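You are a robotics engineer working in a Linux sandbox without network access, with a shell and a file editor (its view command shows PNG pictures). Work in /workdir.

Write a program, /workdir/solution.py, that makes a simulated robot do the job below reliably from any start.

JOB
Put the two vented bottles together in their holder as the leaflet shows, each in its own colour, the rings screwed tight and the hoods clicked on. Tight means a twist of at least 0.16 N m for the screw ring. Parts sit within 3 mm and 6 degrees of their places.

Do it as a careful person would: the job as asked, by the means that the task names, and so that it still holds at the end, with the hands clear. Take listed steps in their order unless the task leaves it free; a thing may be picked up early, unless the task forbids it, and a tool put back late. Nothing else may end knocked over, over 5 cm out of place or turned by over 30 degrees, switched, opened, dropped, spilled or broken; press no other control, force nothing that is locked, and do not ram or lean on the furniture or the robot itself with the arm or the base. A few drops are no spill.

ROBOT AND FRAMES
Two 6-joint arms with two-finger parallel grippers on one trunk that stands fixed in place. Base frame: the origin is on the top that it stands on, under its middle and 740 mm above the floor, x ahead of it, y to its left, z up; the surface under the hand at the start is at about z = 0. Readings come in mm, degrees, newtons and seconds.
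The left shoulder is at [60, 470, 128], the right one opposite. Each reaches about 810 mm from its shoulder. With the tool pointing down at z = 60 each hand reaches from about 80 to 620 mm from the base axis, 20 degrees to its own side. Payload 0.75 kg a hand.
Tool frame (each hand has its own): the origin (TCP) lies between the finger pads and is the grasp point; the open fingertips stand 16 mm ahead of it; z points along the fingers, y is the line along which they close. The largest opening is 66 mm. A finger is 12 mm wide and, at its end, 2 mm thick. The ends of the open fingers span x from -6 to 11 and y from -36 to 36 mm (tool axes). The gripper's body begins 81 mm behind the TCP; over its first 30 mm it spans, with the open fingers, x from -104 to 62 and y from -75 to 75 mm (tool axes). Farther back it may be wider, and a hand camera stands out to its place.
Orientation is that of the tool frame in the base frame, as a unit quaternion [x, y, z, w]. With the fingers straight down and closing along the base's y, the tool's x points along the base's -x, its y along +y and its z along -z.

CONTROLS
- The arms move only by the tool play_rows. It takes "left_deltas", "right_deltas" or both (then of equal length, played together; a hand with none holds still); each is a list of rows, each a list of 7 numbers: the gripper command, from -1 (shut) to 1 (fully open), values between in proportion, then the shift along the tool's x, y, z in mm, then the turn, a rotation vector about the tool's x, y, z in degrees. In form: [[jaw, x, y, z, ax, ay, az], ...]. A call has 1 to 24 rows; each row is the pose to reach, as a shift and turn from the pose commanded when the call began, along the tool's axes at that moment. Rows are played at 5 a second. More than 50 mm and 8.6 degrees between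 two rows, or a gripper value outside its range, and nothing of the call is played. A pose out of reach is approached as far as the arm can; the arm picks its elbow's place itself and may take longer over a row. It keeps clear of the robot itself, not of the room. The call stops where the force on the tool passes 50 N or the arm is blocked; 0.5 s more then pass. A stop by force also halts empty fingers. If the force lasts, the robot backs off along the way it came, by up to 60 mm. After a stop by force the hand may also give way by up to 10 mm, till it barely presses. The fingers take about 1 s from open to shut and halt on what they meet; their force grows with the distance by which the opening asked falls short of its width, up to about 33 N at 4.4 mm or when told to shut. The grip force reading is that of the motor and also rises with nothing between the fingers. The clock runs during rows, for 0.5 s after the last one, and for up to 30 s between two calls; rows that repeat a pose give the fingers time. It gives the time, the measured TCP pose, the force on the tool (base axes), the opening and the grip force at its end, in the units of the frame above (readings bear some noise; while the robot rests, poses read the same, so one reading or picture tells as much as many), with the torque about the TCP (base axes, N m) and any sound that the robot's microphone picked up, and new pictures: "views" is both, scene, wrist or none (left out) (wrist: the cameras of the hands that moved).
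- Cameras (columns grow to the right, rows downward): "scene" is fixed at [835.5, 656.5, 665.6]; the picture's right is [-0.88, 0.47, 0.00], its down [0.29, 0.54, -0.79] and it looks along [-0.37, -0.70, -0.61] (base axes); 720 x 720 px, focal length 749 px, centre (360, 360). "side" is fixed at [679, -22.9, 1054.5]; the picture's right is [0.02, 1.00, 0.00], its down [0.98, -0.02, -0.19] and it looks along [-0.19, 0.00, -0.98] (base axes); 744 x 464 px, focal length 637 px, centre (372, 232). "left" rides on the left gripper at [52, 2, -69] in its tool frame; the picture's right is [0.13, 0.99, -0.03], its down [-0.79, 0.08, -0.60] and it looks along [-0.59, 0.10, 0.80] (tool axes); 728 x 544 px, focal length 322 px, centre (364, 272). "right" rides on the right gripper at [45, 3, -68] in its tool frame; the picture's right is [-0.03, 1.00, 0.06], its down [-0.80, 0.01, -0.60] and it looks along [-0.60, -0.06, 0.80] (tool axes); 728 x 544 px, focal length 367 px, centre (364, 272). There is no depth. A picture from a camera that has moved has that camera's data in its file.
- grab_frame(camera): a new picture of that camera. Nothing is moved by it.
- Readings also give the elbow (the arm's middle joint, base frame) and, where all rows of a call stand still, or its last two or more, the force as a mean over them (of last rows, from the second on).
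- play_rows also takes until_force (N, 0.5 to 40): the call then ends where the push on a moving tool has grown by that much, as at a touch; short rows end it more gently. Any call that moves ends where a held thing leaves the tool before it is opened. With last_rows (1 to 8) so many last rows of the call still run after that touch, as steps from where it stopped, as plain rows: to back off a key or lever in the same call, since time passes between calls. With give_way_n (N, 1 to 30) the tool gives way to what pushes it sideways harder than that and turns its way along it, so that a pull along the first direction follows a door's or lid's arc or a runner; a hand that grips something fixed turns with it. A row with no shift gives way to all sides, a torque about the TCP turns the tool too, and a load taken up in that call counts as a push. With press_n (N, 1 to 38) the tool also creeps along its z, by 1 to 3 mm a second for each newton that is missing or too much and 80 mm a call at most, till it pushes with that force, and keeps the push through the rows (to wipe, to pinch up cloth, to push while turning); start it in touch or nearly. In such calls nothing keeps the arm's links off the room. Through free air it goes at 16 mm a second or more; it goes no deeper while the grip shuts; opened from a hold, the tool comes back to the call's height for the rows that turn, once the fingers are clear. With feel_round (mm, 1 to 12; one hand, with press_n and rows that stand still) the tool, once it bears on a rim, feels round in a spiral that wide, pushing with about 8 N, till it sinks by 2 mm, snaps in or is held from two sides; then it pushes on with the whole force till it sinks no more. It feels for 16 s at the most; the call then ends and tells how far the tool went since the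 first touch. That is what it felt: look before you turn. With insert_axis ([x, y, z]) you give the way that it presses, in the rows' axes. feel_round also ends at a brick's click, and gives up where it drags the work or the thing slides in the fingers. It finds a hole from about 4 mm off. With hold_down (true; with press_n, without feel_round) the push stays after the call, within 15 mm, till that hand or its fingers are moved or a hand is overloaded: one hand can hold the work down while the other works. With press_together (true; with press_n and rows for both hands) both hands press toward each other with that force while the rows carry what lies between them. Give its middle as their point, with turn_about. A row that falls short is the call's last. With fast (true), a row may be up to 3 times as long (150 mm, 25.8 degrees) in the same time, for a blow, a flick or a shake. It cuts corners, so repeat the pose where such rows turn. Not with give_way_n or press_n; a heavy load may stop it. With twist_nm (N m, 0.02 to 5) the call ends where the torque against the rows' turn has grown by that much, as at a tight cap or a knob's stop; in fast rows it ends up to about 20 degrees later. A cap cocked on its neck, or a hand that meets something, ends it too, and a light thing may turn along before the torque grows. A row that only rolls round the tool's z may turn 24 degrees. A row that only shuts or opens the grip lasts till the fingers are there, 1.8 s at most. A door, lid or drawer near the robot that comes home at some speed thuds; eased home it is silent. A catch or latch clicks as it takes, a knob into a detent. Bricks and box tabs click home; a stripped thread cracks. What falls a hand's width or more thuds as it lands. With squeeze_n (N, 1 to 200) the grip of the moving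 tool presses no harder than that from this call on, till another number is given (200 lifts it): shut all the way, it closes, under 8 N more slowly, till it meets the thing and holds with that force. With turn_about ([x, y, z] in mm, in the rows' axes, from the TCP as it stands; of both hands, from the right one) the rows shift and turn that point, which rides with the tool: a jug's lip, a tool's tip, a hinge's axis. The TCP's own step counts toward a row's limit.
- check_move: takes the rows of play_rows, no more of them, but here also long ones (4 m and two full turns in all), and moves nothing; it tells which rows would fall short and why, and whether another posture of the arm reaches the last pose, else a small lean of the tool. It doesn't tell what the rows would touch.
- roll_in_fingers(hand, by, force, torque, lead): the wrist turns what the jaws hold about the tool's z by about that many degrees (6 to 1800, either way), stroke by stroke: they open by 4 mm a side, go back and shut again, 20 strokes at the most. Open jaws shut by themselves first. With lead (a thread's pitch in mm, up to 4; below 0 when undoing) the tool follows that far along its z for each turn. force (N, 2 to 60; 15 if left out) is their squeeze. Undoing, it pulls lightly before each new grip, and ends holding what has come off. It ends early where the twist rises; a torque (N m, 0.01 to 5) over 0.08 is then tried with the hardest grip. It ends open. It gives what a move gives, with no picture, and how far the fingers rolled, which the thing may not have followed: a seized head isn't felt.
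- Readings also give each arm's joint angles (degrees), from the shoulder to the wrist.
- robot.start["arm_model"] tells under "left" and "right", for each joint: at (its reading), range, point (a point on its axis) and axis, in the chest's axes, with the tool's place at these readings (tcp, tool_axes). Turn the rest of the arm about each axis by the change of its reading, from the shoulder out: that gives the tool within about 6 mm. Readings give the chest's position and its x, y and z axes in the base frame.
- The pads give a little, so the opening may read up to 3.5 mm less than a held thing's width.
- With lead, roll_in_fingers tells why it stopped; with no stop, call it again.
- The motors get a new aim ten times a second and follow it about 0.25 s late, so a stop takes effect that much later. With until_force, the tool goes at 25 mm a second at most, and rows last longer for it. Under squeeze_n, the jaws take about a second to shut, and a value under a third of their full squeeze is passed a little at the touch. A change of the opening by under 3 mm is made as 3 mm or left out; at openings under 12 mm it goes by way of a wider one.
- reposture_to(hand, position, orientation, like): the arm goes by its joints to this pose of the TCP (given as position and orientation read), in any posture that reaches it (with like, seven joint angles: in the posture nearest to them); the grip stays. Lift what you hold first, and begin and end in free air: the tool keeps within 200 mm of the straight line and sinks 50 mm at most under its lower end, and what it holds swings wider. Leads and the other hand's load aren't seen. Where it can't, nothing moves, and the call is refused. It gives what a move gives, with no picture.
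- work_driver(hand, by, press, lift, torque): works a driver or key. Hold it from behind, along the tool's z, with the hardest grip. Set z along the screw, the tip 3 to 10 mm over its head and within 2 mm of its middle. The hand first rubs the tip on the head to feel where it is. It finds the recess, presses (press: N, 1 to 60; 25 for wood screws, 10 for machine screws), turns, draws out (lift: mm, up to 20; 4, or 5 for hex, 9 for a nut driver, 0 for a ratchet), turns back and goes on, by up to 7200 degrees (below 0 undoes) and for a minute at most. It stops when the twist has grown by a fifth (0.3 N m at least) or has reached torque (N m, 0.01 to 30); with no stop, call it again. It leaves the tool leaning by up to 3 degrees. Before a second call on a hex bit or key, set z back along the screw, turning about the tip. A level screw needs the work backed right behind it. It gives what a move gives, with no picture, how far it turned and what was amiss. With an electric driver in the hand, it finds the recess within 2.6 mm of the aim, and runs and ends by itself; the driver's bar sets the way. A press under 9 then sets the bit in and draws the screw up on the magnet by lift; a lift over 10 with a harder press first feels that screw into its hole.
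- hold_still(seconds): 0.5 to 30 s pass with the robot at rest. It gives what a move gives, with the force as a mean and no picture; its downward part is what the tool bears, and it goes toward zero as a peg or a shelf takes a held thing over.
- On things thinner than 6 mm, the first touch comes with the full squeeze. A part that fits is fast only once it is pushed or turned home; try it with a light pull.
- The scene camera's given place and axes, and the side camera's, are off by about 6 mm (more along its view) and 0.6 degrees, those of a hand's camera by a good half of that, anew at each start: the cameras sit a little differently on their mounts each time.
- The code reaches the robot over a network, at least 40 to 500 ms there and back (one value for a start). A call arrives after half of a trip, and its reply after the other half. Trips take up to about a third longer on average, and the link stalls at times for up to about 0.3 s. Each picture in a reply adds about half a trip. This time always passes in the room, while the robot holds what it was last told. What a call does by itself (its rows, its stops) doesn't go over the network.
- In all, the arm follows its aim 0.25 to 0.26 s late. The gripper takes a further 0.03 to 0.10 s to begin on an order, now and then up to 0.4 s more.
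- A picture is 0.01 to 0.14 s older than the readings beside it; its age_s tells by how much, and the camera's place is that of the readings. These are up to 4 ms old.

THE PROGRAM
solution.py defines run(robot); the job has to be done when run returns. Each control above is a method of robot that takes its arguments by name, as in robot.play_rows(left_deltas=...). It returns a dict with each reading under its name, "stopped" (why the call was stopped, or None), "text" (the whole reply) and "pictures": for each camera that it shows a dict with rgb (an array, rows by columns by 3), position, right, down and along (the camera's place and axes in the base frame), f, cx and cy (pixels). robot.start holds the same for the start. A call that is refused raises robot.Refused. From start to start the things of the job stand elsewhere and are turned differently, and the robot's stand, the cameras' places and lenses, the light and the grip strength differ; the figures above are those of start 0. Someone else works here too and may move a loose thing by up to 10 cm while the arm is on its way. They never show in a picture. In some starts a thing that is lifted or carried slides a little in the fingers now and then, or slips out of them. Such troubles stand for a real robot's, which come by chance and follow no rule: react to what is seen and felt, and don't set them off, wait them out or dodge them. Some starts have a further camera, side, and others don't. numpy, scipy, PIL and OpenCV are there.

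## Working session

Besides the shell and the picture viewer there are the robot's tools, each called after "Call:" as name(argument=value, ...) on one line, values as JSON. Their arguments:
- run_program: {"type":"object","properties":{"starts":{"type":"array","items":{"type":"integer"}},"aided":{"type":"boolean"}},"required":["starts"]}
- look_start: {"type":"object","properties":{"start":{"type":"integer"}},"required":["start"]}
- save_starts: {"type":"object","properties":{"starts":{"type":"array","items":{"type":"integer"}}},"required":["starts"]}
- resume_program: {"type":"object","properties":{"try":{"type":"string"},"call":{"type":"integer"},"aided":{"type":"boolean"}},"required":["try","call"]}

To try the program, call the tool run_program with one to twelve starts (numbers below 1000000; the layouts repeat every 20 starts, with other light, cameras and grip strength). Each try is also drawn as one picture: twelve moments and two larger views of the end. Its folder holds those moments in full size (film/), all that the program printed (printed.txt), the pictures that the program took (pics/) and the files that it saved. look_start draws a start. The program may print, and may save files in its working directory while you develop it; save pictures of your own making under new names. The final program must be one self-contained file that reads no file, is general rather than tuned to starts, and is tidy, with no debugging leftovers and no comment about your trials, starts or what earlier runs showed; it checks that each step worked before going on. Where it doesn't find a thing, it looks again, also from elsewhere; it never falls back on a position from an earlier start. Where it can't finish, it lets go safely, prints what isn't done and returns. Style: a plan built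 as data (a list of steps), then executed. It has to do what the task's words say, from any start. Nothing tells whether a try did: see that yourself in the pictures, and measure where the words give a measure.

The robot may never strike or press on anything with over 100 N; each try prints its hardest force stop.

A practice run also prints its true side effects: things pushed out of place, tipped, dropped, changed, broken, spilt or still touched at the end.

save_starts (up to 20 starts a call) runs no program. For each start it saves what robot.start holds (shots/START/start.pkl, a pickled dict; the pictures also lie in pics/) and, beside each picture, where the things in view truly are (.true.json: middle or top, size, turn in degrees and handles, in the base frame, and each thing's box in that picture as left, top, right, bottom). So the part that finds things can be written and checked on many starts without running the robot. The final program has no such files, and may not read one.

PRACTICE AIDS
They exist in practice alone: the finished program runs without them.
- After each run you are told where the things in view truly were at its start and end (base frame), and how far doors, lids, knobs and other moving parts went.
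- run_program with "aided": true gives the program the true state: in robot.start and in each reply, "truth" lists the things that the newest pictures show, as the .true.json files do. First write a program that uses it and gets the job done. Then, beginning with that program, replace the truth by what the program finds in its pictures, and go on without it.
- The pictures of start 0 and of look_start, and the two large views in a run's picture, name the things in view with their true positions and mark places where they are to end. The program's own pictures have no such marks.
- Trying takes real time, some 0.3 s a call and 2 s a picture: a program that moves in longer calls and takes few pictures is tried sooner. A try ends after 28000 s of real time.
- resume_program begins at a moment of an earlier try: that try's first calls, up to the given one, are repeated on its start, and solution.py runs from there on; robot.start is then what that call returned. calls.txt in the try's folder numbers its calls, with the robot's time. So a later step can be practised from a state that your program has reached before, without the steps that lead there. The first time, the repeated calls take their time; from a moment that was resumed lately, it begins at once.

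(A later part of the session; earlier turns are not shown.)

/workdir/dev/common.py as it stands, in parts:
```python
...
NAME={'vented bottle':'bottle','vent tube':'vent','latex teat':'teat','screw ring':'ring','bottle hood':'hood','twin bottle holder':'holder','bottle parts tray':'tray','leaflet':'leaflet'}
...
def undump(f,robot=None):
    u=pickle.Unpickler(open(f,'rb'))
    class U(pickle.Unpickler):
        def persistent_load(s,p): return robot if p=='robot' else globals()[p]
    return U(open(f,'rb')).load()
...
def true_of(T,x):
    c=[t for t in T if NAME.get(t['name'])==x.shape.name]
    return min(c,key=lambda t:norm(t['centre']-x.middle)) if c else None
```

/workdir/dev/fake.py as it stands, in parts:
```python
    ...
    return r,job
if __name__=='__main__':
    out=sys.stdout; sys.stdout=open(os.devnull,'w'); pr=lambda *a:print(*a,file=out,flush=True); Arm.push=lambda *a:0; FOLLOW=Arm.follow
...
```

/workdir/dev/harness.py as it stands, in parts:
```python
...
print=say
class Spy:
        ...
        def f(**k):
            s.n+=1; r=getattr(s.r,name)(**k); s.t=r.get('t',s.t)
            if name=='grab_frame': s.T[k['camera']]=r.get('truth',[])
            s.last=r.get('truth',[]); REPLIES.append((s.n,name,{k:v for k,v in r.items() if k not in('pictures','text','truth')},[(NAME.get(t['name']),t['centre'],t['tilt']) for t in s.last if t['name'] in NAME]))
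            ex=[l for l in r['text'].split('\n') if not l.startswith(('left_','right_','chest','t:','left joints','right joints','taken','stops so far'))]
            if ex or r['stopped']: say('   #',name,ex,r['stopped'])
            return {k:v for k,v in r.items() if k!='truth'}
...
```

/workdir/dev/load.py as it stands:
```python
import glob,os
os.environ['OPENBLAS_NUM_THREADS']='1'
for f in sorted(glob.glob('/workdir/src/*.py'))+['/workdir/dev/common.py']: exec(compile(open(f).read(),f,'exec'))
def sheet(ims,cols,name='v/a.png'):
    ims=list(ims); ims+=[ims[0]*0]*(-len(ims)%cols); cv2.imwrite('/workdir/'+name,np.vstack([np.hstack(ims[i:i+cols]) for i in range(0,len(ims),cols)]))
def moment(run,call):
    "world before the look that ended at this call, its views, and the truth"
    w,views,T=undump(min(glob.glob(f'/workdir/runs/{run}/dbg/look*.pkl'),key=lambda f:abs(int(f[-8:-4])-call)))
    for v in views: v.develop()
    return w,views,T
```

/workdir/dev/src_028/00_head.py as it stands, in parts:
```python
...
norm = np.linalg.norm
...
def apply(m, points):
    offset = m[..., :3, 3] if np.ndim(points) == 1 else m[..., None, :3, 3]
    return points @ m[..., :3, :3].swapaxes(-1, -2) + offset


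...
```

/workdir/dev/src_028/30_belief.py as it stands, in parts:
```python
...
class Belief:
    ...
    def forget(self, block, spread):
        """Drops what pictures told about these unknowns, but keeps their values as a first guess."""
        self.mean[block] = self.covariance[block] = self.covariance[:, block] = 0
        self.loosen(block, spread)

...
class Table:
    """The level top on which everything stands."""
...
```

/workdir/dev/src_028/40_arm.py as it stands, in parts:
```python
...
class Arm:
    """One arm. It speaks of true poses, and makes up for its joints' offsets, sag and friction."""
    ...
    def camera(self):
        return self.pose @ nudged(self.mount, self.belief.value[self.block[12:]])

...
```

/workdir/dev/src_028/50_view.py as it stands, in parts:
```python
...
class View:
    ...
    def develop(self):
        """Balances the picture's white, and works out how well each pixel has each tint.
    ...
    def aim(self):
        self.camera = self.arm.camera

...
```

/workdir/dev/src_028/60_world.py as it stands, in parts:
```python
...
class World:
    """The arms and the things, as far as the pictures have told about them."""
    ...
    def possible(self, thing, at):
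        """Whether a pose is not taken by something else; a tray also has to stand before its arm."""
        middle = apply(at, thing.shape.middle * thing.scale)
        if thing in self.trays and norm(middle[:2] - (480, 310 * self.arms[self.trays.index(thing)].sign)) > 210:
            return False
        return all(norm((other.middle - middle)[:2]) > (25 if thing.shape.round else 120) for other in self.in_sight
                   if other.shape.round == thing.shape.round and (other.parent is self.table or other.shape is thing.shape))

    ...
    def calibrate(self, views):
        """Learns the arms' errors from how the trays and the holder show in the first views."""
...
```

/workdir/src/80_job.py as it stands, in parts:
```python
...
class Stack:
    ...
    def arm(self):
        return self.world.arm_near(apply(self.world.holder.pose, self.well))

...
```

View /workdir/v/a.png

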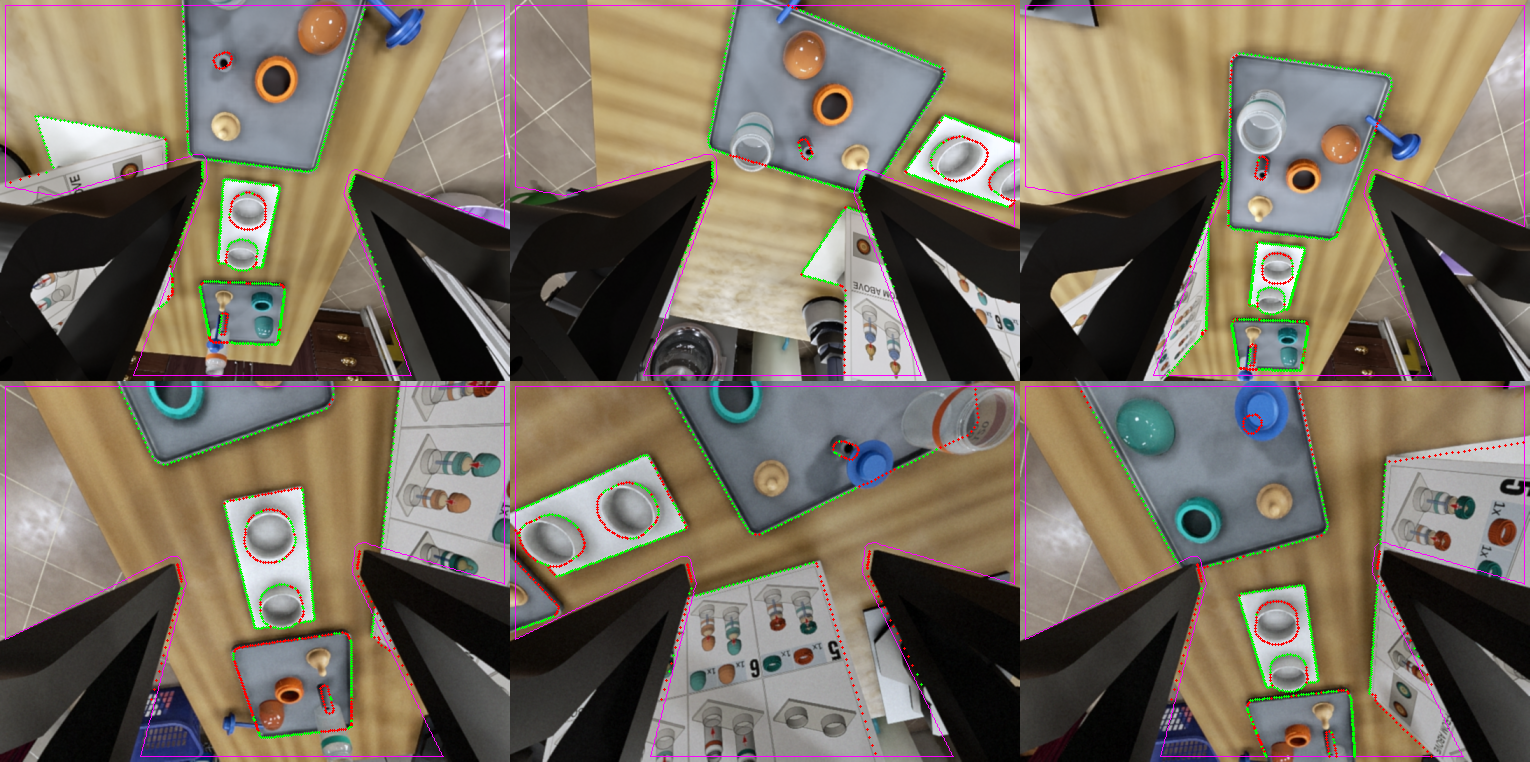

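```bash
cd /workdir && cat dev/common.py | head -70; cat dev/e9.py | head -120; sed -n 1,255p src/50_view.py
```

```text
import time,pickle,os,re,traceback,warnings,glob,sys
warnings.simplefilter('ignore',DeprecationWarning)
np.set_printoptions(precision=1,suppress=True,linewidth=220,floatmode='fixed')
NAME={'vented bottle':'bottle','vent tube':'vent','latex teat':'teat','screw ring':'ring','bottle hood':'hood','twin bottle holder':'holder','bottle parts tray':'tray','leaflet':'leaflet'}
class Pk(pickle.Pickler):
    def persistent_id(s,o):
        if type(o).__name__=='Spy': return 'robot'
        if isinstance(o,type) and globals().get(o.__name__) is o: return o.__name__
        if isinstance(o,Shape): return o.name.upper()
def dump(o,f):
    with open(f,'wb') as h: Pk(h).dump(o)
def undump(f,robot=None):
    u=pickle.Unpickler(open(f,'rb'))
    class U(pickle.Unpickler):
        def persistent_load(s,p): return robot if p=='robot' else globals()[p]
    return U(open(f,'rb')).load()
def overlay(w,v,k=1,things=None):
    v.aim(); im=cv2.resize(np.ascontiguousarray(v.rgb.clip(0,255).astype(np.uint8)[...,::-1]),None,fx=k,fy=k,interpolation=cv2.INTER_CUBIC if k>1 else cv2.INTER_AREA)
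    S=[s for t in w.in_sight for s in v.silhouettes(t,t.pose)]; free=v.free()
    cs,_=cv2.findContours(cv2.resize(free.astype(np.uint8),None,fx=k,fy=k),cv2.RETR_LIST,cv2.CHAIN_APPROX_SIMPLE); cv2.drawContours(im,cs,-1,(255,0,255),1)
    for o in [o for t in things or w.in_sight for o,_ in v.outlines(t,t.pose,S).values()]+[v.fingertips()]:
        if len(o.points)<2: continue
        m,q=v.measure(o,3)
        for p,a,b in zip(v.project(o.points)[0],m,q):
            if v.shows(p,free) or o.tint=="dark": cv2.circle(im,((p+.5)*k-.5).round().astype(int).tolist(),0 if k<.7 else 1,(0,255,0) if abs(a)<1.5 and b>.5 else (0,0,255),-1)
    return im
def v3(v): return ','.join('%.1f'%x for x in v)
def true_of(T,x):
    c=[t for t in T if NAME.get(t['name'])==x.shape.name]
    return min(c,key=lambda t:norm(t['centre']-x.middle)) if c else None
LOST=[]
def experiment(robot):
    job=load_job(robot); steps=plan(job)
    def logged(text,act):
        dump(job,'dbg/job%04d.pkl'%robot.n); say('==',text,'t=%.0f wall=%.0f'%(robot.t,time.time()-robot.t0))
        if time.time()-robot.t0>3300: raise SystemError('too long')
        try: act()
        except Trouble as t:
            LOST.append('not to be found' in str(t))
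            if sum(LOST)>1: raise SystemError(str(t))
            raise
    for s in steps: s.act=partial(logged,s.text,s.act)
    execute(robot,job,steps)

# ---------------------------------------------------------------- pictures

# For each colour: its hue, the half-width of its hues, and its least saturation.
HUES = {"blue": (222, 18, 0.4), "latex": (40, 16, 0.22), "teal": (172, 22, 0.3), "orange": (20, 14, 0.42)}
SIGHT = 520.0  # how far from a camera things are sought and judged
WAYS = apply(spin(Z, np.arange(0, 360, 22.5)), X)[:, :2].astype(np.float32)


def sample(image, pixels):
    """The image's values at pixels (..., 2), interpolated."""
    rows = pixels.reshape(-1, pixels.shape[-2], 2).astype(np.float32)
    values = cv2.remap(image, rows, None, cv2.INTER_LINEAR, borderMode=cv2.BORDER_REPLICATE)
    return values.reshape(pixels.shape[:-1] + image.shape[2:])


@dataclass
class Outline:
    """Points where a tint should end in a picture, with the outward direction in that picture."""

    tint: str
    points: np.ndarray
    normals: np.ndarray

    def only(self, keep):
        return Outline(self.tint, self.points[keep], self.normals[keep])


class Silhouette:
    """The polygon that a convex solid fills in a picture."""

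    def __init__(self, view, owner, points, tint, backdrop=False):
        self.view, self.owner, self.tint, self.backdrop = view, owner, tint, backdrop
        self.distance = norm(points.mean(0) - view.camera[:3, 3])
        pixels, _ = view.project(points)
        order = cv2.convexHull(pixels.astype(np.float32), returnPoints=False)[:, 0]
        order = np.r_[order, order[0]]
        self.corners, self.pixels = points[order], pixels[order]
        self.normals = unit(np.diff(self.pixels, axis=0)[:, ::-1] * (1, -1))
        self.offsets = (self.normals * self.pixels[:-1]).sum(1)
        self.low, self.high = self.pixels.min(0) - 4, self.pixels.max(0) + 4

    def covers(self, pixels, margin):
        return (pixels @ self.normals.T - self.offsets).max(1) < margin

    def outline(self):
        lengths = norm(np.diff(self.corners if self.backdrop else self.pixels, axis=0), axis=1)
        ends = np.r_[0, np.cumsum(lengths)]
        along = np.arange(0.01, ends[-1], max(4, ends[-1] / (200 if self.backdrop else 80)))
        side = np.searchsorted(ends, along) - 1
        part = ((along - ends[side]) / lengths[side])[:, None]
        return Outline(self.tint, self.corners[side] * (1 - part) + self.corners[side + 1] * part,
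                       self.normals[side])


class View:
    """A picture from a hand's camera, with the state of both arms when it was taken."""

    def __init__(self, arm, other):
        picture = arm.photograph()
        self.arm, self.other = copy.copy(arm), copy.copy(other)
        self.raw, self.focal = picture["rgb"], picture["f"]
        self.centre = np.array([picture["cx"], picture["cy"]]) - 0.5
        self.size = np.array(self.raw.shape[1::-1])
        self.develop()
        self.aim()

    def develop(self):
        """Balances the picture's white, and works out how well each pixel has each tint.

        Glare bleaches the colours and turns the warm ones yellow.
        """
        self.rgb = cv2.GaussianBlur(self.raw.astype(np.float32), (0, 0), 0.6) / self.arm.white
        hue, saturation, value = cv2.split(cv2.cvtColor(self.rgb / 255, cv2.COLOR_RGB2HSV))
        lit, warmth = ramp(value, 0.08, 0.16), (self.rgb[..., 0] - self.rgb[..., 2]) / (255 * value + 10)
        glare, bleach = (ramp(self.rgb[..., channel] * self.arm.white[channel], 228, 244) for channel in (0, 1))
        tints = {name: lit * ramp(abs((hue - centre - 10 * glare + 180) % 360 - 180) - 10 * glare, width + 10, width)
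                 * ramp(saturation, least - 0.12, least) for name, (centre, width, least) in HUES.items()}
        tints["latex"] = np.maximum(tints["latex"], glare * bleach * ramp(warmth, -0.1, 0.04))
        tints["pale"] = tints["clear"] = lit * ramp(warmth + 0.06 * bleach, 0.24, 0.14) * ramp(saturation, 0.5, 0.38)
        tints["dark"] = ramp(value, 0.45, 0.3)
        self.tints = {name: (255 * match).astype(np.uint8) for name, match in tints.items()}
        self.fringes = {}

    def aim(self):
        self.camera = self.arm.camera

    def project(self, points):
        local = (points - self.camera[:3, 3]) @ self.camera[:3, :3]
        depth = np.maximum(local[..., 2:], 3)
        return local[..., :2] / depth * self.focal + self.centre, depth[..., 0]

    def shows(self, pixels, free):
        column, row = np.moveaxis(np.clip(pixels, 0, self.size - 1).astype(int), -1, 0)
        return free[row, column]

    def tinted(self, pixels, tint):
        return sample(self.tints[tint], pixels) / 255

    def fringe(self, tint, slack):
        """For each outward direction and each cell of slack pixels, how well a tint ends near there."""
        if (tint, slack) not in self.fringes:
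            across, down = (cv2.Sobel(self.rgb, -1, *order, scale=0.25) for order in ((1, 0), (0, 1)))
            xx, xy, yy = (np.einsum("ijk,ijk->ij", a, b) for a, b in ((across, across), (across, down), (down, down)))
            layers, match, cell = [], self.tints[tint] / np.float32(255), np.ones((slack + 1, slack + 1), np.uint8)
            for x, y in WAYS:
                along = np.maximum(x * x * xx + 2 * x * y * xy + y * y * yy, 0)
                edge = ramp(np.sqrt(along) - np.sqrt(abs(xx + yy - along)), 3, 14)
                step = np.rint([2.2 * y, 2.2 * x]).astype(int)
                edge *= np.roll(match, step, (0, 1)) * (1 - 0.5 * np.roll(match, -2 * step, (0, 1)))
                layers.append(cv2.GaussianBlur(cv2.dilate(edge, cell)[::slack, ::slack], (3, 3), 0.7))
            if sum(fringe.size for fringe in self.fringes.values()) > 1e6:
                self.fringes.clear()
            self.fringes[tint, slack] = (255 * np.array(layers)).astype(np.uint8)
        return self.fringes[tint, slack]

    def busy(self, points, radius, tint, slack, free):
        """Whether a tint ends anywhere within a radius of each point."""
        edges = cv2.blur(self.fringe(tint, slack).max(0) * free[::slack, ::slack], (9, 9)) > 38
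        apart = cv2.distanceTransform((~edges).astype(np.uint8), cv2.DIST_L2, 3).clip(0, 1e4) * slack
        pixels, depth = self.project(points)
        nearest = np.clip(pixels, 0, self.size - 1)
        off = (sample(apart, nearest / slack) + norm(pixels - nearest, axis=1)) * depth / self.focal
        return (off < radius) & (depth > 20) & (norm(points - self.camera[:3, 3], axis=1) < SIGHT + radius / 2)

    def match(self, outline, points, slack, free):
        """How well an outline fits at each of many sets of points, and how much of it shows there."""
        pixels, _ = self.project(points)
        column, row = np.moveaxis(np.clip(pixels, 0, self.size - slack).round().astype(int), -1, 0)
        way = np.rint(bearing(outline.normals) / 22.5).astype(int) % 16
        shown = free[row, column]
        fringe = self.fringe(outline.tint, slack)[way, (row + slack // 2) // slack, (column + slack // 2) // slack]
        return (fringe * shown).mean(-1) / 255, shown.mean(-1)

    def silhouettes(self, thing, at):
        solids = [(piece, apply(at, piece.points * thing.scale)) for piece in thing.shape.pieces]
        pixels, depth = self.project(np.concatenate([points for _, points in solids]))
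        ahead = pixels[depth > 15]
        if len(ahead) < 0.7 * len(pixels) or (ahead.max(0) < 0).any() or (ahead.min(0) > self.size).any():
            return []
        return [Silhouette(self, thing, self.cropped(points), piece.tint or thing.tint, piece.backdrop)
                for piece, points in solids]

    def cropped(self, points):
        """The corners of that part of a convex solid which lies ahead of the camera."""
        depth = (points - self.camera[:3, 3]) @ self.camera[:3, 2] - 40
        ahead, behind = np.flatnonzero(depth > 0), np.flatnonzero(depth <= 0)
        if not len(behind) or not len(ahead):
            return points
        a, b = grid(ahead[::6], behind[::6]).astype(int).T
        return np.r_[points[ahead], points[a] + (points[b] - points[a]) * (depth[a] / (depth[a] - depth[b]))[:, None]]

    def free(self, silhouettes=()):
        """The pixels, away from the frame, that show neither the robot nor one of these silhouettes."""
        mask = np.pad(np.ones(self.size[::-1] - 14, np.uint8), 7)
        fingers = [Silhouette(self, None, cuts[i:i + 2].reshape(-1, 3), "dark") for sign in (-1, 1)
                   for cuts in [apply(self.arm.pose, finger_cuts(self.arm.reading("width"), sign, FINGER[:, 0]))]
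                   for i in range(2)]
        for silhouette in [*fingers, *silhouettes]:
            polygon = np.clip(silhouette.pixels, -20000, 20000).astype(np.int32)
            cv2.fillPoly(mask, [polygon], 0)
            cv2.polylines(mask, [polygon], True, 0, 9 if silhouette in fingers else 3)
        centres, radii = self.other.body(self.other.angles, self.other.reading("width"))
        for pixel, depth, radius in zip(*self.project(centres), radii):
            if depth > 60:
                cv2.circle(mask, pixel.astype(int).tolist(), int(max(radius, 4) * self.focal / depth), 0, -1)
        return mask > 0

    def outlines(self, thing, at, silhouettes):
        """For each tint, the outline of a thing that the silhouettes leave in sight, and its share."""
        own = [silhouette for silhouette in silhouettes if silhouette.owner is thing]
        lines = [(silhouette, silhouette.outline()) for silhouette in own]
        lines += [(None, self.border(border, thing, at)) for border in thing.shape.borders if own]
        kept = {}
        for source, line in lines:
            if not len(line.points):
                continue
            pixels, _ = self.project(line.points)
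            inner, hidden = np.zeros((2, len(pixels)), bool)
            low, high, base = pixels.min(0), pixels.max(0), source or own[0]
            for other in silhouettes:
                if other is source or (other.low > high).any() or (other.high < low).any():
                    continue
                if other.owner is thing:
                    if source and other.backdrop <= source.backdrop:
                        inner |= other.covers(pixels, 1)
                elif not other.backdrop and (base.backdrop or other.distance < base.distance
                                             or line.tint in (other.tint, "clear")):
                    hidden |= other.covers(pixels, 3)
            kept.setdefault(line.tint, []).append((line.points[~inner], line.normals[~inner], hidden[~inner]))
        merged = {tint: [np.concatenate(arrays) for arrays in zip(*parts)] for tint, parts in kept.items()}
        return {tint: (Outline(tint, points, normals).only(~hidden), len(points))
                for tint, (points, normals, hidden) in merged.items()}

    def filling(self, thing):
        """How well points inside a thing's solid pieces have its tint."""
        points = [(s.outline().points + 1.5 * s.corners.mean(0)) / 2.5
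                  for s, piece in zip(self.silhouettes(thing, thing.pose), thing.shape.pieces)
                  if s.tint == thing.tint and (piece.backdrop or not piece.bore)]
        if not points:
            return []
        pixels = self.project(np.concatenate(points))[0]
        return self.tinted(pixels, thing.tint)[self.shows(pixels, self.free())]

    def border(self, border, thing, at):
        points = apply(at, border.points * thing.scale)
        pixels, _ = self.project(points)
        normals = unit((np.roll(pixels, 1, 0) - np.roll(pixels, -1, 0))[:, ::-1] * (1, -1))
        inside, _ = self.project(points + border.toward @ at[:3, :3].T)
        normals *= np.sign((normals * (pixels - inside)).sum(1, keepdims=True))
        facing = (unit(self.camera[:3, 3] - points) * (border.outward @ at[:3, :3].T)).sum(1) > 0.15
        return Outline(border.tint or thing.tint, points, normals).only(facing)

    def fingertips(self):
        """The ends and the far edges of the pads."""
        points, normals, tool = [], [], self.arm.pose
        for sign in (-1, 1):
            near, far, back = ([x, sign * self.arm.reading("width") / 2, z]
                               for z, x in (FINGER[0, [0, 2]], FINGER[0, :2], FINGER[1, :2]))
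            for edge, third in ((np.linspace(near, far, 16)[2:-2], back), (np.linspace(far, back, 24)[1:-6], near)):
                pixels, _ = self.project(apply(tool, np.array([edge[0], edge[-1], third])))
                normal = unit((pixels[1] - pixels[0])[::-1] * (1, -1))
                points.append(apply(tool, edge))
                normals.append(np.tile(normal * np.sign(normal @ (pixels[0] - pixels[2])), (len(edge), 1)))
        return Outline("dark", np.concatenate(points), np.concatenate(normals))

    def measure(self, outline, reach):
        """How far outward of each outline point its tint truly ends, and how distinctly."""
        pixels, _ = self.project(outline.points)
        steps = np.arange(-reach - 4, reach + 4.1, 0.5)
        probes = pixels[:, None] + outline.normals[:, None] * steps[:, None]
        aside = outline.normals[:, None, ::-1] * (1, -1)
        colours = (sample(self.rgb, probes + aside * 0.7) + sample(self.rgb, probes - aside * 0.7)) / 2
        match, slope = self.tinted(probes, outline.tint), np.zeros(probes.shape[:2])
        slope[:, 2:-2] = norm(colours[:, 4:] - colours[:, :-4], axis=2)
        i, rows = np.arange(8, len(steps) - 8), np.arange(len(pixels))
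        inside, outside = (match[:, i - 3] + match[:, i - 5]) / 2, (match[:, i + 5] + match[:, i + 8]) / 2
        peak = (slope[:, i] >= slope[:, i - 1]) & (slope[:, i] >= slope[:, i + 1])
        merit = peak * np.sqrt(slope[:, i]) * inside * (1 - 0.7 * outside) * np.exp(-0.5 * (steps[i] / reach) ** 2)
        best = merit.argmax(1)
        before, top, after = (slope[rows, i[best] + k] for k in (-1, 0, 1))
        fine = np.clip(0.25 * (before - after) / np.minimum(before - 2 * top + after, -1e-6), -0.5, 0.5)
        edge = probes[rows, i[best], None]
        skew = norm(sample(self.rgb, edge + aside) - sample(self.rgb, edge - aside), axis=2)[:, 0] / (top + 1)
        contrast = norm(colours[rows, i[best] - 4] - colours[rows, i[best] + 4], axis=1)
        quality = (peak * inside * (1 - outside * (0.7 if outline.tint == "pale" else 0.1)))[rows, best]
        return steps[i[best]] + fine, quality * ramp(contrast, 8, 20) * ramp(skew, 0.7, 0.35)

    def wrenches(self, outline):
        """How many pixels outward each outline point goes for each entry of a twist."""
        pixels, depth = self.project(outline.points)
        local = np.c_[outline.normals * self.focal, -(outline.normals * (pixels - self.centre)).sum(1)]
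        gain = local / depth[:, None] @ self.camera[:3, :3].T
        return np.c_[gain, np.cross(outline.points, gain)]
```

View /workdir/runs/031_start99/dbg/look0034.jpg

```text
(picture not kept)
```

```bash
cd /workdir && cat dev/disc.py; ls dev; cat src/20_shapes.py | sed -n 40,108p; cat src/30_belief.py; for r in runs/0*; do f=$(ls $r/dbg/look*.pkl 2>/dev/null | head -1); [ -n "$f" ] && echo -n "${f#runs/} "; done | sed 's#/dbg/look00##g; s/.pkl//g; s/start//g'; df -h . | tail -1
```

```text
"disc.py RUNDIR.. : redo the survey offline (GAIN= to brighten)"
from load import *
for run in sys.argv[1:]:
    fs=[f for f in sorted(glob.glob(f'/workdir/runs/{run}/dbg/look*.pkl')) if os.path.getsize(f)>18e6]
    w,views,T=undump(fs[-1]); g=float(os.environ.get('GAIN',1)); t0=time.time()
    w.belief.value[:]=0; w.belief.mean[:]=0
    for t in w.things: t.seen=False; t.parent=None
    for a in w.arms: a.white[:]=1; w.belief.forget(a.block,Arm.SPREAD)
    w.belief.forget(w.table.block,Table.SPREAD); w.belief.forget(w.scale_block,w.SCALE_SPREAD)
    for v in views: v.raw=(v.raw*g).clip(0,255).astype(np.uint8); w.belief.forget(v.arm.wobble,Arm.WOBBLE); v.develop(); v.aim()
    M={}; old=World.trial
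    def trial(s,vs,x,at):
        r=old(s,vs,x,at); p=apply(vs[0].camera@r[1],x.shape.middle*x.scale); t=min((t for t in T if NAME.get(t['name'])==x.shape.name),key=lambda t:norm(t['centre']-p))
        k=(x.shape.name[:3]+'lr'[t['centre'][1]<0]) if norm(t['centre']-p)<25 else 'false '+x.shape.name[:3]; M[k]=max(M.get(k,0),r[0]); return r
    w.calibrate(views[:14]); World.trial=trial; w.discover(views); World.trial=old
    print(run[4:],'%.0fs'%(time.time()-t0),'MISSING',[str(t) for t in w.things if not t.seen],'OFF',[str(t) for t in w.in_sight if norm(t.middle-true_of(T,t)['centre'])>20],w.leaflet.seen and w.read_leaflet(views),' '.join('%s %.2f'%(k,m) for k,m in M.items() if (m>.4 if 'false' in k else m<.75)),flush=True)
a2.py
a3.py
all.sh
b1.py
b2.py
b3.py
boxfit.py
brief.sh
cal.pkl
carry.py
cling.py
common.py
crop.py
disc.py
drag.py
dry.sh
e1.py
e10.py
e11.py
e12.py
e13.py
e14.py
e15.py
e2.py
e3.py
e4.py
e5.py
e6.py
e7.py
e8.py
e9.py
ed.py
ends.py
expo.py
f2.py
fake.py
fing.py
gain.py
hand.py
harness.py
kerr.py
kerr2.py
last.py
leaf.py
leaf1.py
leaf2.py
leaf3.py
lean.py
lean2.py
lean3.py
lib0.py
load.py
moved.py
p1.py
pics.py
prof.pkl
prof.py
puts.py
rel.py
rep.py
resid.py
seg.sh
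settles.py
show.py
slides.py
src_026
src_028
supp.py
t_leaf.py
t_shape.py
t_survey.py
walks.py
class Shape:
    """A kind of thing at its nominal size, with the tilts at which it can rest on a table."""

    def __init__(self, name, pieces, borders=(), rests=(0,), scales=True):
        self.name, self.pieces, self.borders, self.rests, self.scales = name, pieces, borders, rests, scales
        self.points = np.concatenate([piece.points for piece in pieces])
        self.height = self.points[:, 2].max()
        self.middle = Z * self.height / 2
        self.extent = norm(self.points - self.middle, axis=1).max()
        self.radius = norm(self.points[:, :2], axis=1).max()
        self.round = not any(any(piece.stretch) for piece in pieces)

    def resting(self, rest, scale):
        """Its pose when it rests at a tilt on z = 0, with its middle over the origin."""
        lying = spin(Y, rest) @ shift(-self.middle * scale)
        return shift(-Z * apply(lying, self.points * scale)[:, 2].min()) @ lying

    def attitudes(self, rests, scale):
        """Its resting poses, turned in all the ways that can be told apart."""
        for rest in rests:
            yaws = np.arange(0, 360, 15 if rest % 180 else 360) if self.round else np.arange(50, 131, 4)
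            yield from spin(Z, yaws) @ self.resting(rest, scale)


TRAY_FLOOR, TRAY_RIM, PLATE = 3.5, 11.0, 6.0
WELL_OFFSET, WELL_FLOOR, WELL_WALL = 57.0, 8.0, 29.2
SOCKET = (0, 50, 0)
LEAFLET_FACE = shift((0, -96, 5)) @ spin(X, 60) @ shift(Y * 155)

BOTTLE = Shape("bottle", [Piece((24, 0), (26.7, 3), (26.7, 75), (21.2, 86), bore=(18, 2), tint="clear"),
                          Piece((21.2, 86), (21.2, 99), bore=(18, 2), tint="clear")],
               [Border((27, 64.5), (0, 1), (1, 0)), Border((27, 76), (0, -1), (1, 0))], rests=(0, 90, 180))
VENT = Shape("vent", [Piece((3, 0), (3.85, 2), (3.85, 66)), Piece((15.8, 66), (16.7, 67.2), (17.1, 72)),
                      Piece((20.9, 72), (20.9, 74.4)), Piece((12, 74.4), (11.3, 83.8), (9.8, 85.8))],
             rests=(0, 76, 86, 134, 180))
TEAT = Shape("teat", [Piece((21, 0), (21, 2.5)), Piece((16.6, 2.5), (16.6, 11), (13.8, 15.7), (6.1, 23)),
                      Piece((6.1, 23), (6.1, 35), (4.2, 38.5), (0.5, 40))], rests=(0, 113))
RING = Shape("ring", [Piece((26.2, 0), (26.3, 15.5), (22.4, 21), bore=(17, -99))],
             [Border((17.2, 21), (1, 0), (0, 1)), Border((23, 0), (1, 0), (0, -1))], rests=(0, 90, 180))
HOOD = Shape("hood", [Piece((25.4, 0), (24.9, 10), (24.3, 17), (23.2, 23), (21.6, 28), (19, 33.3),
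                            (15.3, 37.1), (7, 39.6), (0.5, 40))], rests=(0, 100, 140, 180))
HOLDER = Shape("holder", [Piece((3, 0), (3, PLATE), stretch=(102, 45), backdrop=True)]
               + [Piece((30.6, PLATE), (30.6, 32), place=shift(X * x), bore=(27.6, WELL_FLOOR), tint="clear")
                  for x in (-WELL_OFFSET, WELL_OFFSET)])
TRAY = Shape("tray", [Piece((12, 0), (14, TRAY_RIM), stretch=(126, 86), bore=(11, TRAY_FLOOR), backdrop=True),
                      Piece((7, 3), (7, 49), place=shift(SOCKET), tint="clear")])
LEAFLET = Shape("leaflet", [Piece((1, 0), (1, 2), stretch=(209, 95), backdrop=True),
                            Piece((1, -2), (1, 0), stretch=(209, 142), place=LEAFLET_FACE, backdrop=True)],
                scales=False)

OPEN, TIP = 66.0, 16.4  # the widest opening, and the z of the fingertips
PINCH = np.array([4.0, 0, 10])  # the point between the pads with which things are taken
# Cuts through a finger: z, least x, greatest x, thickness.
FINGER = np.array([(TIP, -1.3, 8.6, 2), (-42, -11, 23.5, 15), (-58, -14, 38, 36), (-81, -14, 44, 42)])
# Balls that cover the gripper's body, the box on its back and the wrist: x, y, z, radius.
PALM = np.array([*((x, y, -102, 23) for x in (-10, 15, 40) for y in (-54, -27, 0, 27, 54)),
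                 (-55, 0, -125, 30), (-85, 0, -115, 36), (0, 0, -145, 38), (0, 0, -190, 38)], float)
# The same for the links, from their far ends. They are wide at the elbow.
FOREARM = np.array([(x, y * ramp(x, -100, -270), 0, 32) for x in range(-300, 0, 30) for y in (-26, 0, 26)])
UPPER_ARM = grid(range(-180, 1, 30), (-26, 0, 26), [0], [32])


def finger_cuts(opening, sign, z):
    """For each z, six points round one finger, in the tool frame."""
    low, high, thick = (np.interp(-z, -FINGER[:, 0], column) for column in FINGER.T[1:])
    return np.stack([np.c_[x, sign * (opening / 2 + y), z]
                     for x in (low, (low + high) / 2, high) for y in (0 * thick, thick)], 1)


# ---------------------------------------------------------------- what is known

class Belief:
    """All unknown errors: their best values, and their mean and covariance before the newest look."""

    def __init__(self):
        self.value, self.mean, self.covariance = np.zeros(0), np.zeros(0), np.zeros((0, 0))

    def add(self, spread):
        block = np.arange(len(self.value), len(self.value) + len(spread))
        self.value, self.mean, self.covariance = (
            np.pad(array, (0, len(spread))) for array in (self.value, self.mean, self.covariance))
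        self.forget(block, spread)
        return block

    def forget(self, block, spread):
        """Drops what pictures told about these unknowns, but keeps their values as a first guess."""
        self.mean[block] = self.covariance[block] = self.covariance[:, block] = 0
        self.loosen(block, spread)

    def restart(self, block, spread):
        self.value[block] = 0
        self.forget(block, spread)

    def loosen(self, block, spread):
        self.covariance[block, block] += np.square(spread)

    def posterior(self, information):
        covariance = np.linalg.solve(np.eye(len(self.value)) + self.covariance @ information, self.covariance)
        return (covariance + covariance.T) / 2

    def improve(self, information, pull):
        self.value = self.mean + self.posterior(information) @ (pull + information @ (self.value - self.mean))

    def accept(self, information):
        self.mean, self.covariance = self.value.copy(), self.posterior(information)


@dataclass
class Evidence:
    """How much outline should show in some views, and how much was found; a whole one counts 1."""

    shown: float = 0.0
    found: float = 0.0
    clear: float = 0.0  # how much was found of the outline of its clear pieces

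    def __add__(self, other):
        return Evidence(self.shown + other.shown, self.found + other.found, self.clear + other.clear)

    @property
    def support(self):
        return self.found / max(self.shown, 1e-6)

    @property
    def lacking(self):
        return self.shown > 0.45 and self.support < 0.25


class Thing:
    """A thing, at an uncertain pose on its parent: the table, the holder or an arm."""

    def __init__(self, world, shape, tint):
        self.world, self.shape, self.tint = world, shape, tint
        self.block = world.belief.add(np.zeros(6))
        self.parent = self.anchor = None
        self.seen, self.covered, self.evidence = False, False, Evidence()

    def __str__(self):
        return self.shape.name if self.tint == "pale" else f"{self.tint} {self.shape.name}"

    def attach(self, parent, at, spread):
        self.parent, self.anchor, self.seen = parent, inv(parent.pose) @ at, True
        self.world.belief.restart(self.block, spread)

    @property
    def known(self):
        return self.seen and (self.parent.known if isinstance(self.parent, Thing) else True)

    @property
    def scale(self):
        return self.world.scale if self.shape.scales else 1.0

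    @property
    def local(self):
        middle = shift(self.shape.middle)
        return nudged(self.anchor @ middle, self.world.belief.value[self.block]) @ inv(middle)

    @property
    def pose(self):
        return self.parent.pose @ self.local

    @property
    def middle(self):
        return apply(self.pose, self.shape.middle * self.scale)

    def points(self, at):
        return apply(at, self.shape.points * self.scale)

    def shake(self, strength=1.0):
        """Allows for it having shifted a little on what it stands on."""
        if isinstance(self.parent, Thing):
            self.parent.shake(strength)
            self.world.belief.loosen(self.block, (0.4, 0.4, 0.1, 0.4, 0.4, 0))
        else:
            self.world.belief.loosen(self.block, np.multiply(strength, (1.5, 1.5, 0, 0, 0, 1)))

    def twists(self):
        """How each unknown moves it."""
        twists = self.parent.twists()
        twists[:, self.block] = nudge_twists(self.parent.pose, apply(self.pose, self.shape.middle))
        return twists

    def distance(self, points, cutoff=70.0):
        """How far points lie from it; all that is farther than the cutoff counts as that far."""
        local = apply(inv(self.pose), points) / self.scale
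        near = np.square(local - self.shape.middle).sum(-1) < (self.shape.extent + cutoff) ** 2
        distance = np.full(near.shape, cutoff)
        if near.any():
            distance[near] = np.min([piece.distance(local[near]) for piece in self.shape.pieces], 0) * self.scale
        return distance


class Table:
    """The level top on which everything stands."""

    SPREAD = (7.0,)

    def __init__(self, belief):
        self.belief, self.block = belief, belief.add(self.SPREAD)

    @property
    def height(self):
        return self.belief.value[self.block[0]]

    @property
    def pose(self):
        return shift(Z * self.height)

    def twists(self):
        twists = np.zeros((6, len(self.belief.value)))
        twists[2, self.block] = 1
        return twists


020_2130 020_2530 020_2630 020_2730 020_2830 020_2930 020_3030 020_3130 020_3230 020_3330 021_31/dbg/look0360 022_31/dbg/look0360 023_31/dbg/look0360 024_4230 024_4330 024_4430 024_4530 024_4630 024_5230 024_5430 024_5630 024_5830 024_5930 025_6030 025_6130 025_6230 025_6330 025_6430 025_6530 025_6630 025_6730 025_6830 025_6930 026_7030 026_7130 026_7230 026_7330 026_7430 026_7530 026_7630 026_7730 026_7830 026_7930 027_2801 027_6101 027_6201 027_6501 027_6701 027_6801 027_7001 027_7901 030_31/dbg/look0360 031_9034 031_9134 031_9234 031_9334 031_9434 031_9534 031_9634 031_9734 031_9834 031_9934 /dev/vda        252G   28G   54G  34% /
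```

```bash
cd /workdir/dev && cat > cal2.py <<'E'
"cal2.py RUNDIR.. : redo calibrate from scratch offline; print holder trials (merit shown clear views) and the result"
from load import *
def fresh(run):
    w,views,T=undump(sorted(glob.glob(f'/workdir/runs/{run}/dbg/look*.pkl'))[0])
    w.belief.value[:]=0; w.belief.mean[:]=0; w.random=np.random.default_rng(int(os.environ.get('SEED',0)))
    for t in w.things: t.seen=False; t.parent=None
    for a in w.arms: a.white[:]=1; w.belief.forget(a.block,Arm.SPREAD)
    w.belief.forget(w.table.block,Table.SPREAD); w.belief.forget(w.scale_block,w.SCALE_SPREAD)
    for v in views: w.belief.forget(v.arm.wobble,Arm.WOBBLE); v.develop(); v.aim()
    return w,views,T
if __name__=='__main__':
  for run in sys.argv[1:]:
    w,views,T=fresh(run); t0=time.time(); M=[]; old,oldfit=World.trial,World.fit; E=[None]
    def fit(s,vs,ts,*a,**k):
        r=oldfit(s,vs,ts,*a,**k); E[0]=r[1]; return r
    def trial(s,vs,x,at):
        r=old(s,vs,x,at); p=apply(vs[0].camera@r[1],x.shape.middle*x.scale); t=min((t for t in T if NAME.get(t['name'])==x.shape.name),key=lambda t:norm(t['centre']-p)); e=E[0][x]
        bad=norm((t['centre']-p)[:2])>60
        if (x is s.holder and r[0]>.55) or (bad and r[0]>.5 and s.possible(x,vs[0].camera@r[1])):
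            m='%s%s %.2f/%.2f/%.2f@%s'%('FALSE ' if bad else '',x.shape.name[0],r[0],e.shown,e.clear,views.index(vs[0]) if len(vs)==1 else 'all')
            if not M or M[-1][:3]+M[-1][-3:]!=m[:3]+m[-3:]: M.append(m)
        return r
    World.trial,World.fit=trial,fit; w.calibrate(views); World.trial,World.fit=old,oldfit
    ev=w.fit(views,w.in_sight,(3,))[1]
    print(run[:3]+run[9:],'%.0fs'%(time.time()-t0),'|'.join(M),'->',' '.join('%s%.2f(%.0f)'%(t.shape.name[0],ev[t].support,norm((t.middle-true_of(T,t)['centre'])[:2])) if t.seen else 'MISSING' for t in w.things[:4]),flush=True)
E
L=$(cd ../runs; ls -d 031_* 027_* 026_* 025_*); echo $L | tr ' ' '\n' | xargs -P2 -n4 timeout 560 python3 cal2.py 2>&1 | sort | cut -c1-200
```

```text
Still running in the background as job /tmp/bash_jobs.1000/a44ee154b9ba (pid 24074).
```

```bash
cd /workdir && grep -n "==\|Trouble" runs/031_start94/my.txt | cut -c1-140 | tail -22; cat dev/seg.sh; dev/seg.sh 031_start94 445 519 230
```

```text
105:182 == fit the left vent t=401 wall=909
120:214 == fit the right teat t=457 wall=979
135:252 == fit the left teat t=522 wall=1062
150:285 == fit the right ring t=572 wall=1131
165:322 == screw the right ring tight t=625 wall=1206
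188:403 == fit the left ring t=745 wall=1402
203:438 == screw the left ring tight t=798 wall=1512
231:519 Trouble: the orange bottle does not sit in its place
232:519 == fit the left bottle t=945 wall=1806
233:519 Trouble: no posture to take the orange bottle
234:519 == fit the left bottle t=945 wall=1812
235:519 Trouble: no posture to take the orange bottle
236:519 == fit the left bottle t=945 wall=1818
237:519 Trouble: no posture to take the orange bottle
238:519 == fit the left bottle t=945 wall=1827
239:519 Trouble: no posture to take the orange bottle
240:519 == fit the left bottle t=945 wall=1834
241:519 Trouble: no posture to take the orange bottle
242:519 == fit the left bottle t=945 wall=1841
243:519 Trouble: no posture to take the orange bottle
244:519 == fit the left bottle t=945 wall=1847
245:519 Trouble: no posture to take the orange bottle
#!/bin/bash
awk -v a=$2 -v b=$3 '$1>=a&&$1<=b' /workdir/runs/$1/my.txt | cut -c1-${4:-150}
445   look l rin 1.0/0.85 [-2.2,-2.3,1.4 t1/0] hol 0.4/0.97 [-1.9,-2.0,3.9 t0/0] lea 0.2/0.86 [-3.0,-2.5,2.6 t0/0]
446   settle 0 0.0,-0.7,-0.6 -> 0.0,-0.7,-0.6,-0.4,-0.0
454   look l rin 1.0/0.81 [-2.2,-2.8,1.6 t1/0] bot 1.0/0.75 [-2.3,-2.6,1.8 t0/0] hol 0.3/0.95 [-1.8,-2.4,3.9 t0/0]
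456   settle 2 0.8,0.3,-3.7 -> -0.1,-0.4,1.9,0.4,0.7
457   shut l 52.0 lean 1 [ -49  -34   30    3   96 -160]
463   look l rin 1.0/0.79 [-1.6,-1.8,1.7 t1/0] bot 1.0/0.88 [-2.2,-1.7,1.9 t1/0] rin 0.1/1.00 [-1.9,0.0,2.1 t2/0]
464   settle 1 1.5,-0.0,-1.8 -> -0.3,-0.2,0.9,0.2,0.6
466   look l rin 1.0/0.82 [-1.9,-2.9,1.8 t1/0] bot 1.0/0.38 [-2.2,-2.6,1.9 t0/0] hol 0.4/0.96 [-1.8,-2.1,3.9 t0/0]
467   settle 1 0.2,-0.1,5.3 -> -0.6,0.1,-0.4,-0.2,0.5
468   shut l 52.0 lean 1 [ -48  -35   32    3   94 -160]
474   look l rin 1.0/0.79 [-1.8,-0.9,2.0 t1/0] bot 1.0/0.86 [-2.2,-1.0,2.0 t1/0] hol 0.6/0.90 [-1.7,-0.4,3.9 t0/0]
476   settle 2 -0.0,-0.3,-5.0 -> -0.4,0.3,-1.1,0.1,0.3
478   look l rin 1.0/0.82 [-2.4,-2.5,2.1 t1/0] bot 1.0/0.26 [-2.5,-2.3,2.0 t0/0] hol 0.3/0.95 [-1.8,-1.9,3.9 t0/0]
480   settle 2 0.3,1.4,2.7 -> -0.1,0.3,-0.1,-0.6,0.0
481   shut l 51.5 lean 1 [ -48  -36   34    3   91 -160]
503   look l rin 1.0/0.14 [-6.6,-7.5,-14.1 t1/3] bot 1.0/0.21 [-4.6,-6.7,-5.0 t0/3] hol 0.4/0.93 [-2.1,-2.3,3.9 t0/0]
504   settle 1 1.0,-1.3,0.8 -> -0.3,0.1,1.0,-0.6,0.5
504   twist 8 5 6 10 5 6 [20:16] [20:16] [20:14] [20:15] 15 20 20 [31:24] 21 23 18 [41:31] 29 28 35 [44:37] 23 36 30
507   look l rin 2.0/0.01 [9.2,113.3,2.2 t0/0] bot 0.5/0.00 [49.1,20.0,16.2 t0/100] rin 1.9/0.60 [-4.1,-1.8,1.9 t1/0]
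509   look l rin 2.0/0.00 [8.9,113.4,2.2 t0/0] bot 0.5/0.00 [48.8,20.1,16.2 t0/100] rin 1.9/0.65 [-4.4,-1.8,1.7 t1/0]
513   look l lea 0.2/0.38 [-3.0,-2.5,2.8 t0/0] rin 1.0/0.00 [9.0,113.8,2.2 t0/0] bot 1.0/0.00 [48.9,20.5,16.2 t0/100]
516   look l rin 1.0/0.00 [9.3,114.0,2.2 t0/0] lea 0.4/0.46 [-3.0,-2.4,2.8 t0/0] bot 1.0/0.00 [49.2,20.7,16.2 t0/100]
519   look l rin 1.0/0.00 [9.4,113.9,2.2 t0/0] lea 0.7/0.58 [-3.0,-2.4,2.8 t0/0] bot 1.0/0.00 [49.3,20.6,16.2 t0/100]
519   look l lea 1.2/0.51 [-3.0,-2.4,2.7 t0/0] rin 3.0/0.00 [9.7,114.1,2.2 t0/0] bot 3.0/0.00 [49.5,20.8,16.2 t0/100]
519     trial orange bottle 0.56 [362.0 -47.0  28.0] t82 3
519     trial orange bottle 0.58 [381.0  88.0  40.0] t95 3
519 Trouble: the orange bottle does not sit in its place
519 == fit the left bottle t=945 wall=1806
519 Trouble: no posture to take the orange bottle
519 == fit the left bottle t=945 wall=1812
519 Trouble: no posture to take the orange bottle
519 == fit the left bottle t=945 wall=1818
519 Trouble: no posture to take the orange bottle
519 == fit the left bottle t=945 wall=1827
519 Trouble: no posture to take the orange bottle
519 == fit the left bottle t=945 wall=1834
519 Trouble: no posture to take the orange bottle
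519 == fit the left bottle t=945 wall=1841
519 Trouble: no posture to take the orange bottle
519 == fit the left bottle t=945 wall=1847
519 Trouble: no posture to take the orange bottle
```

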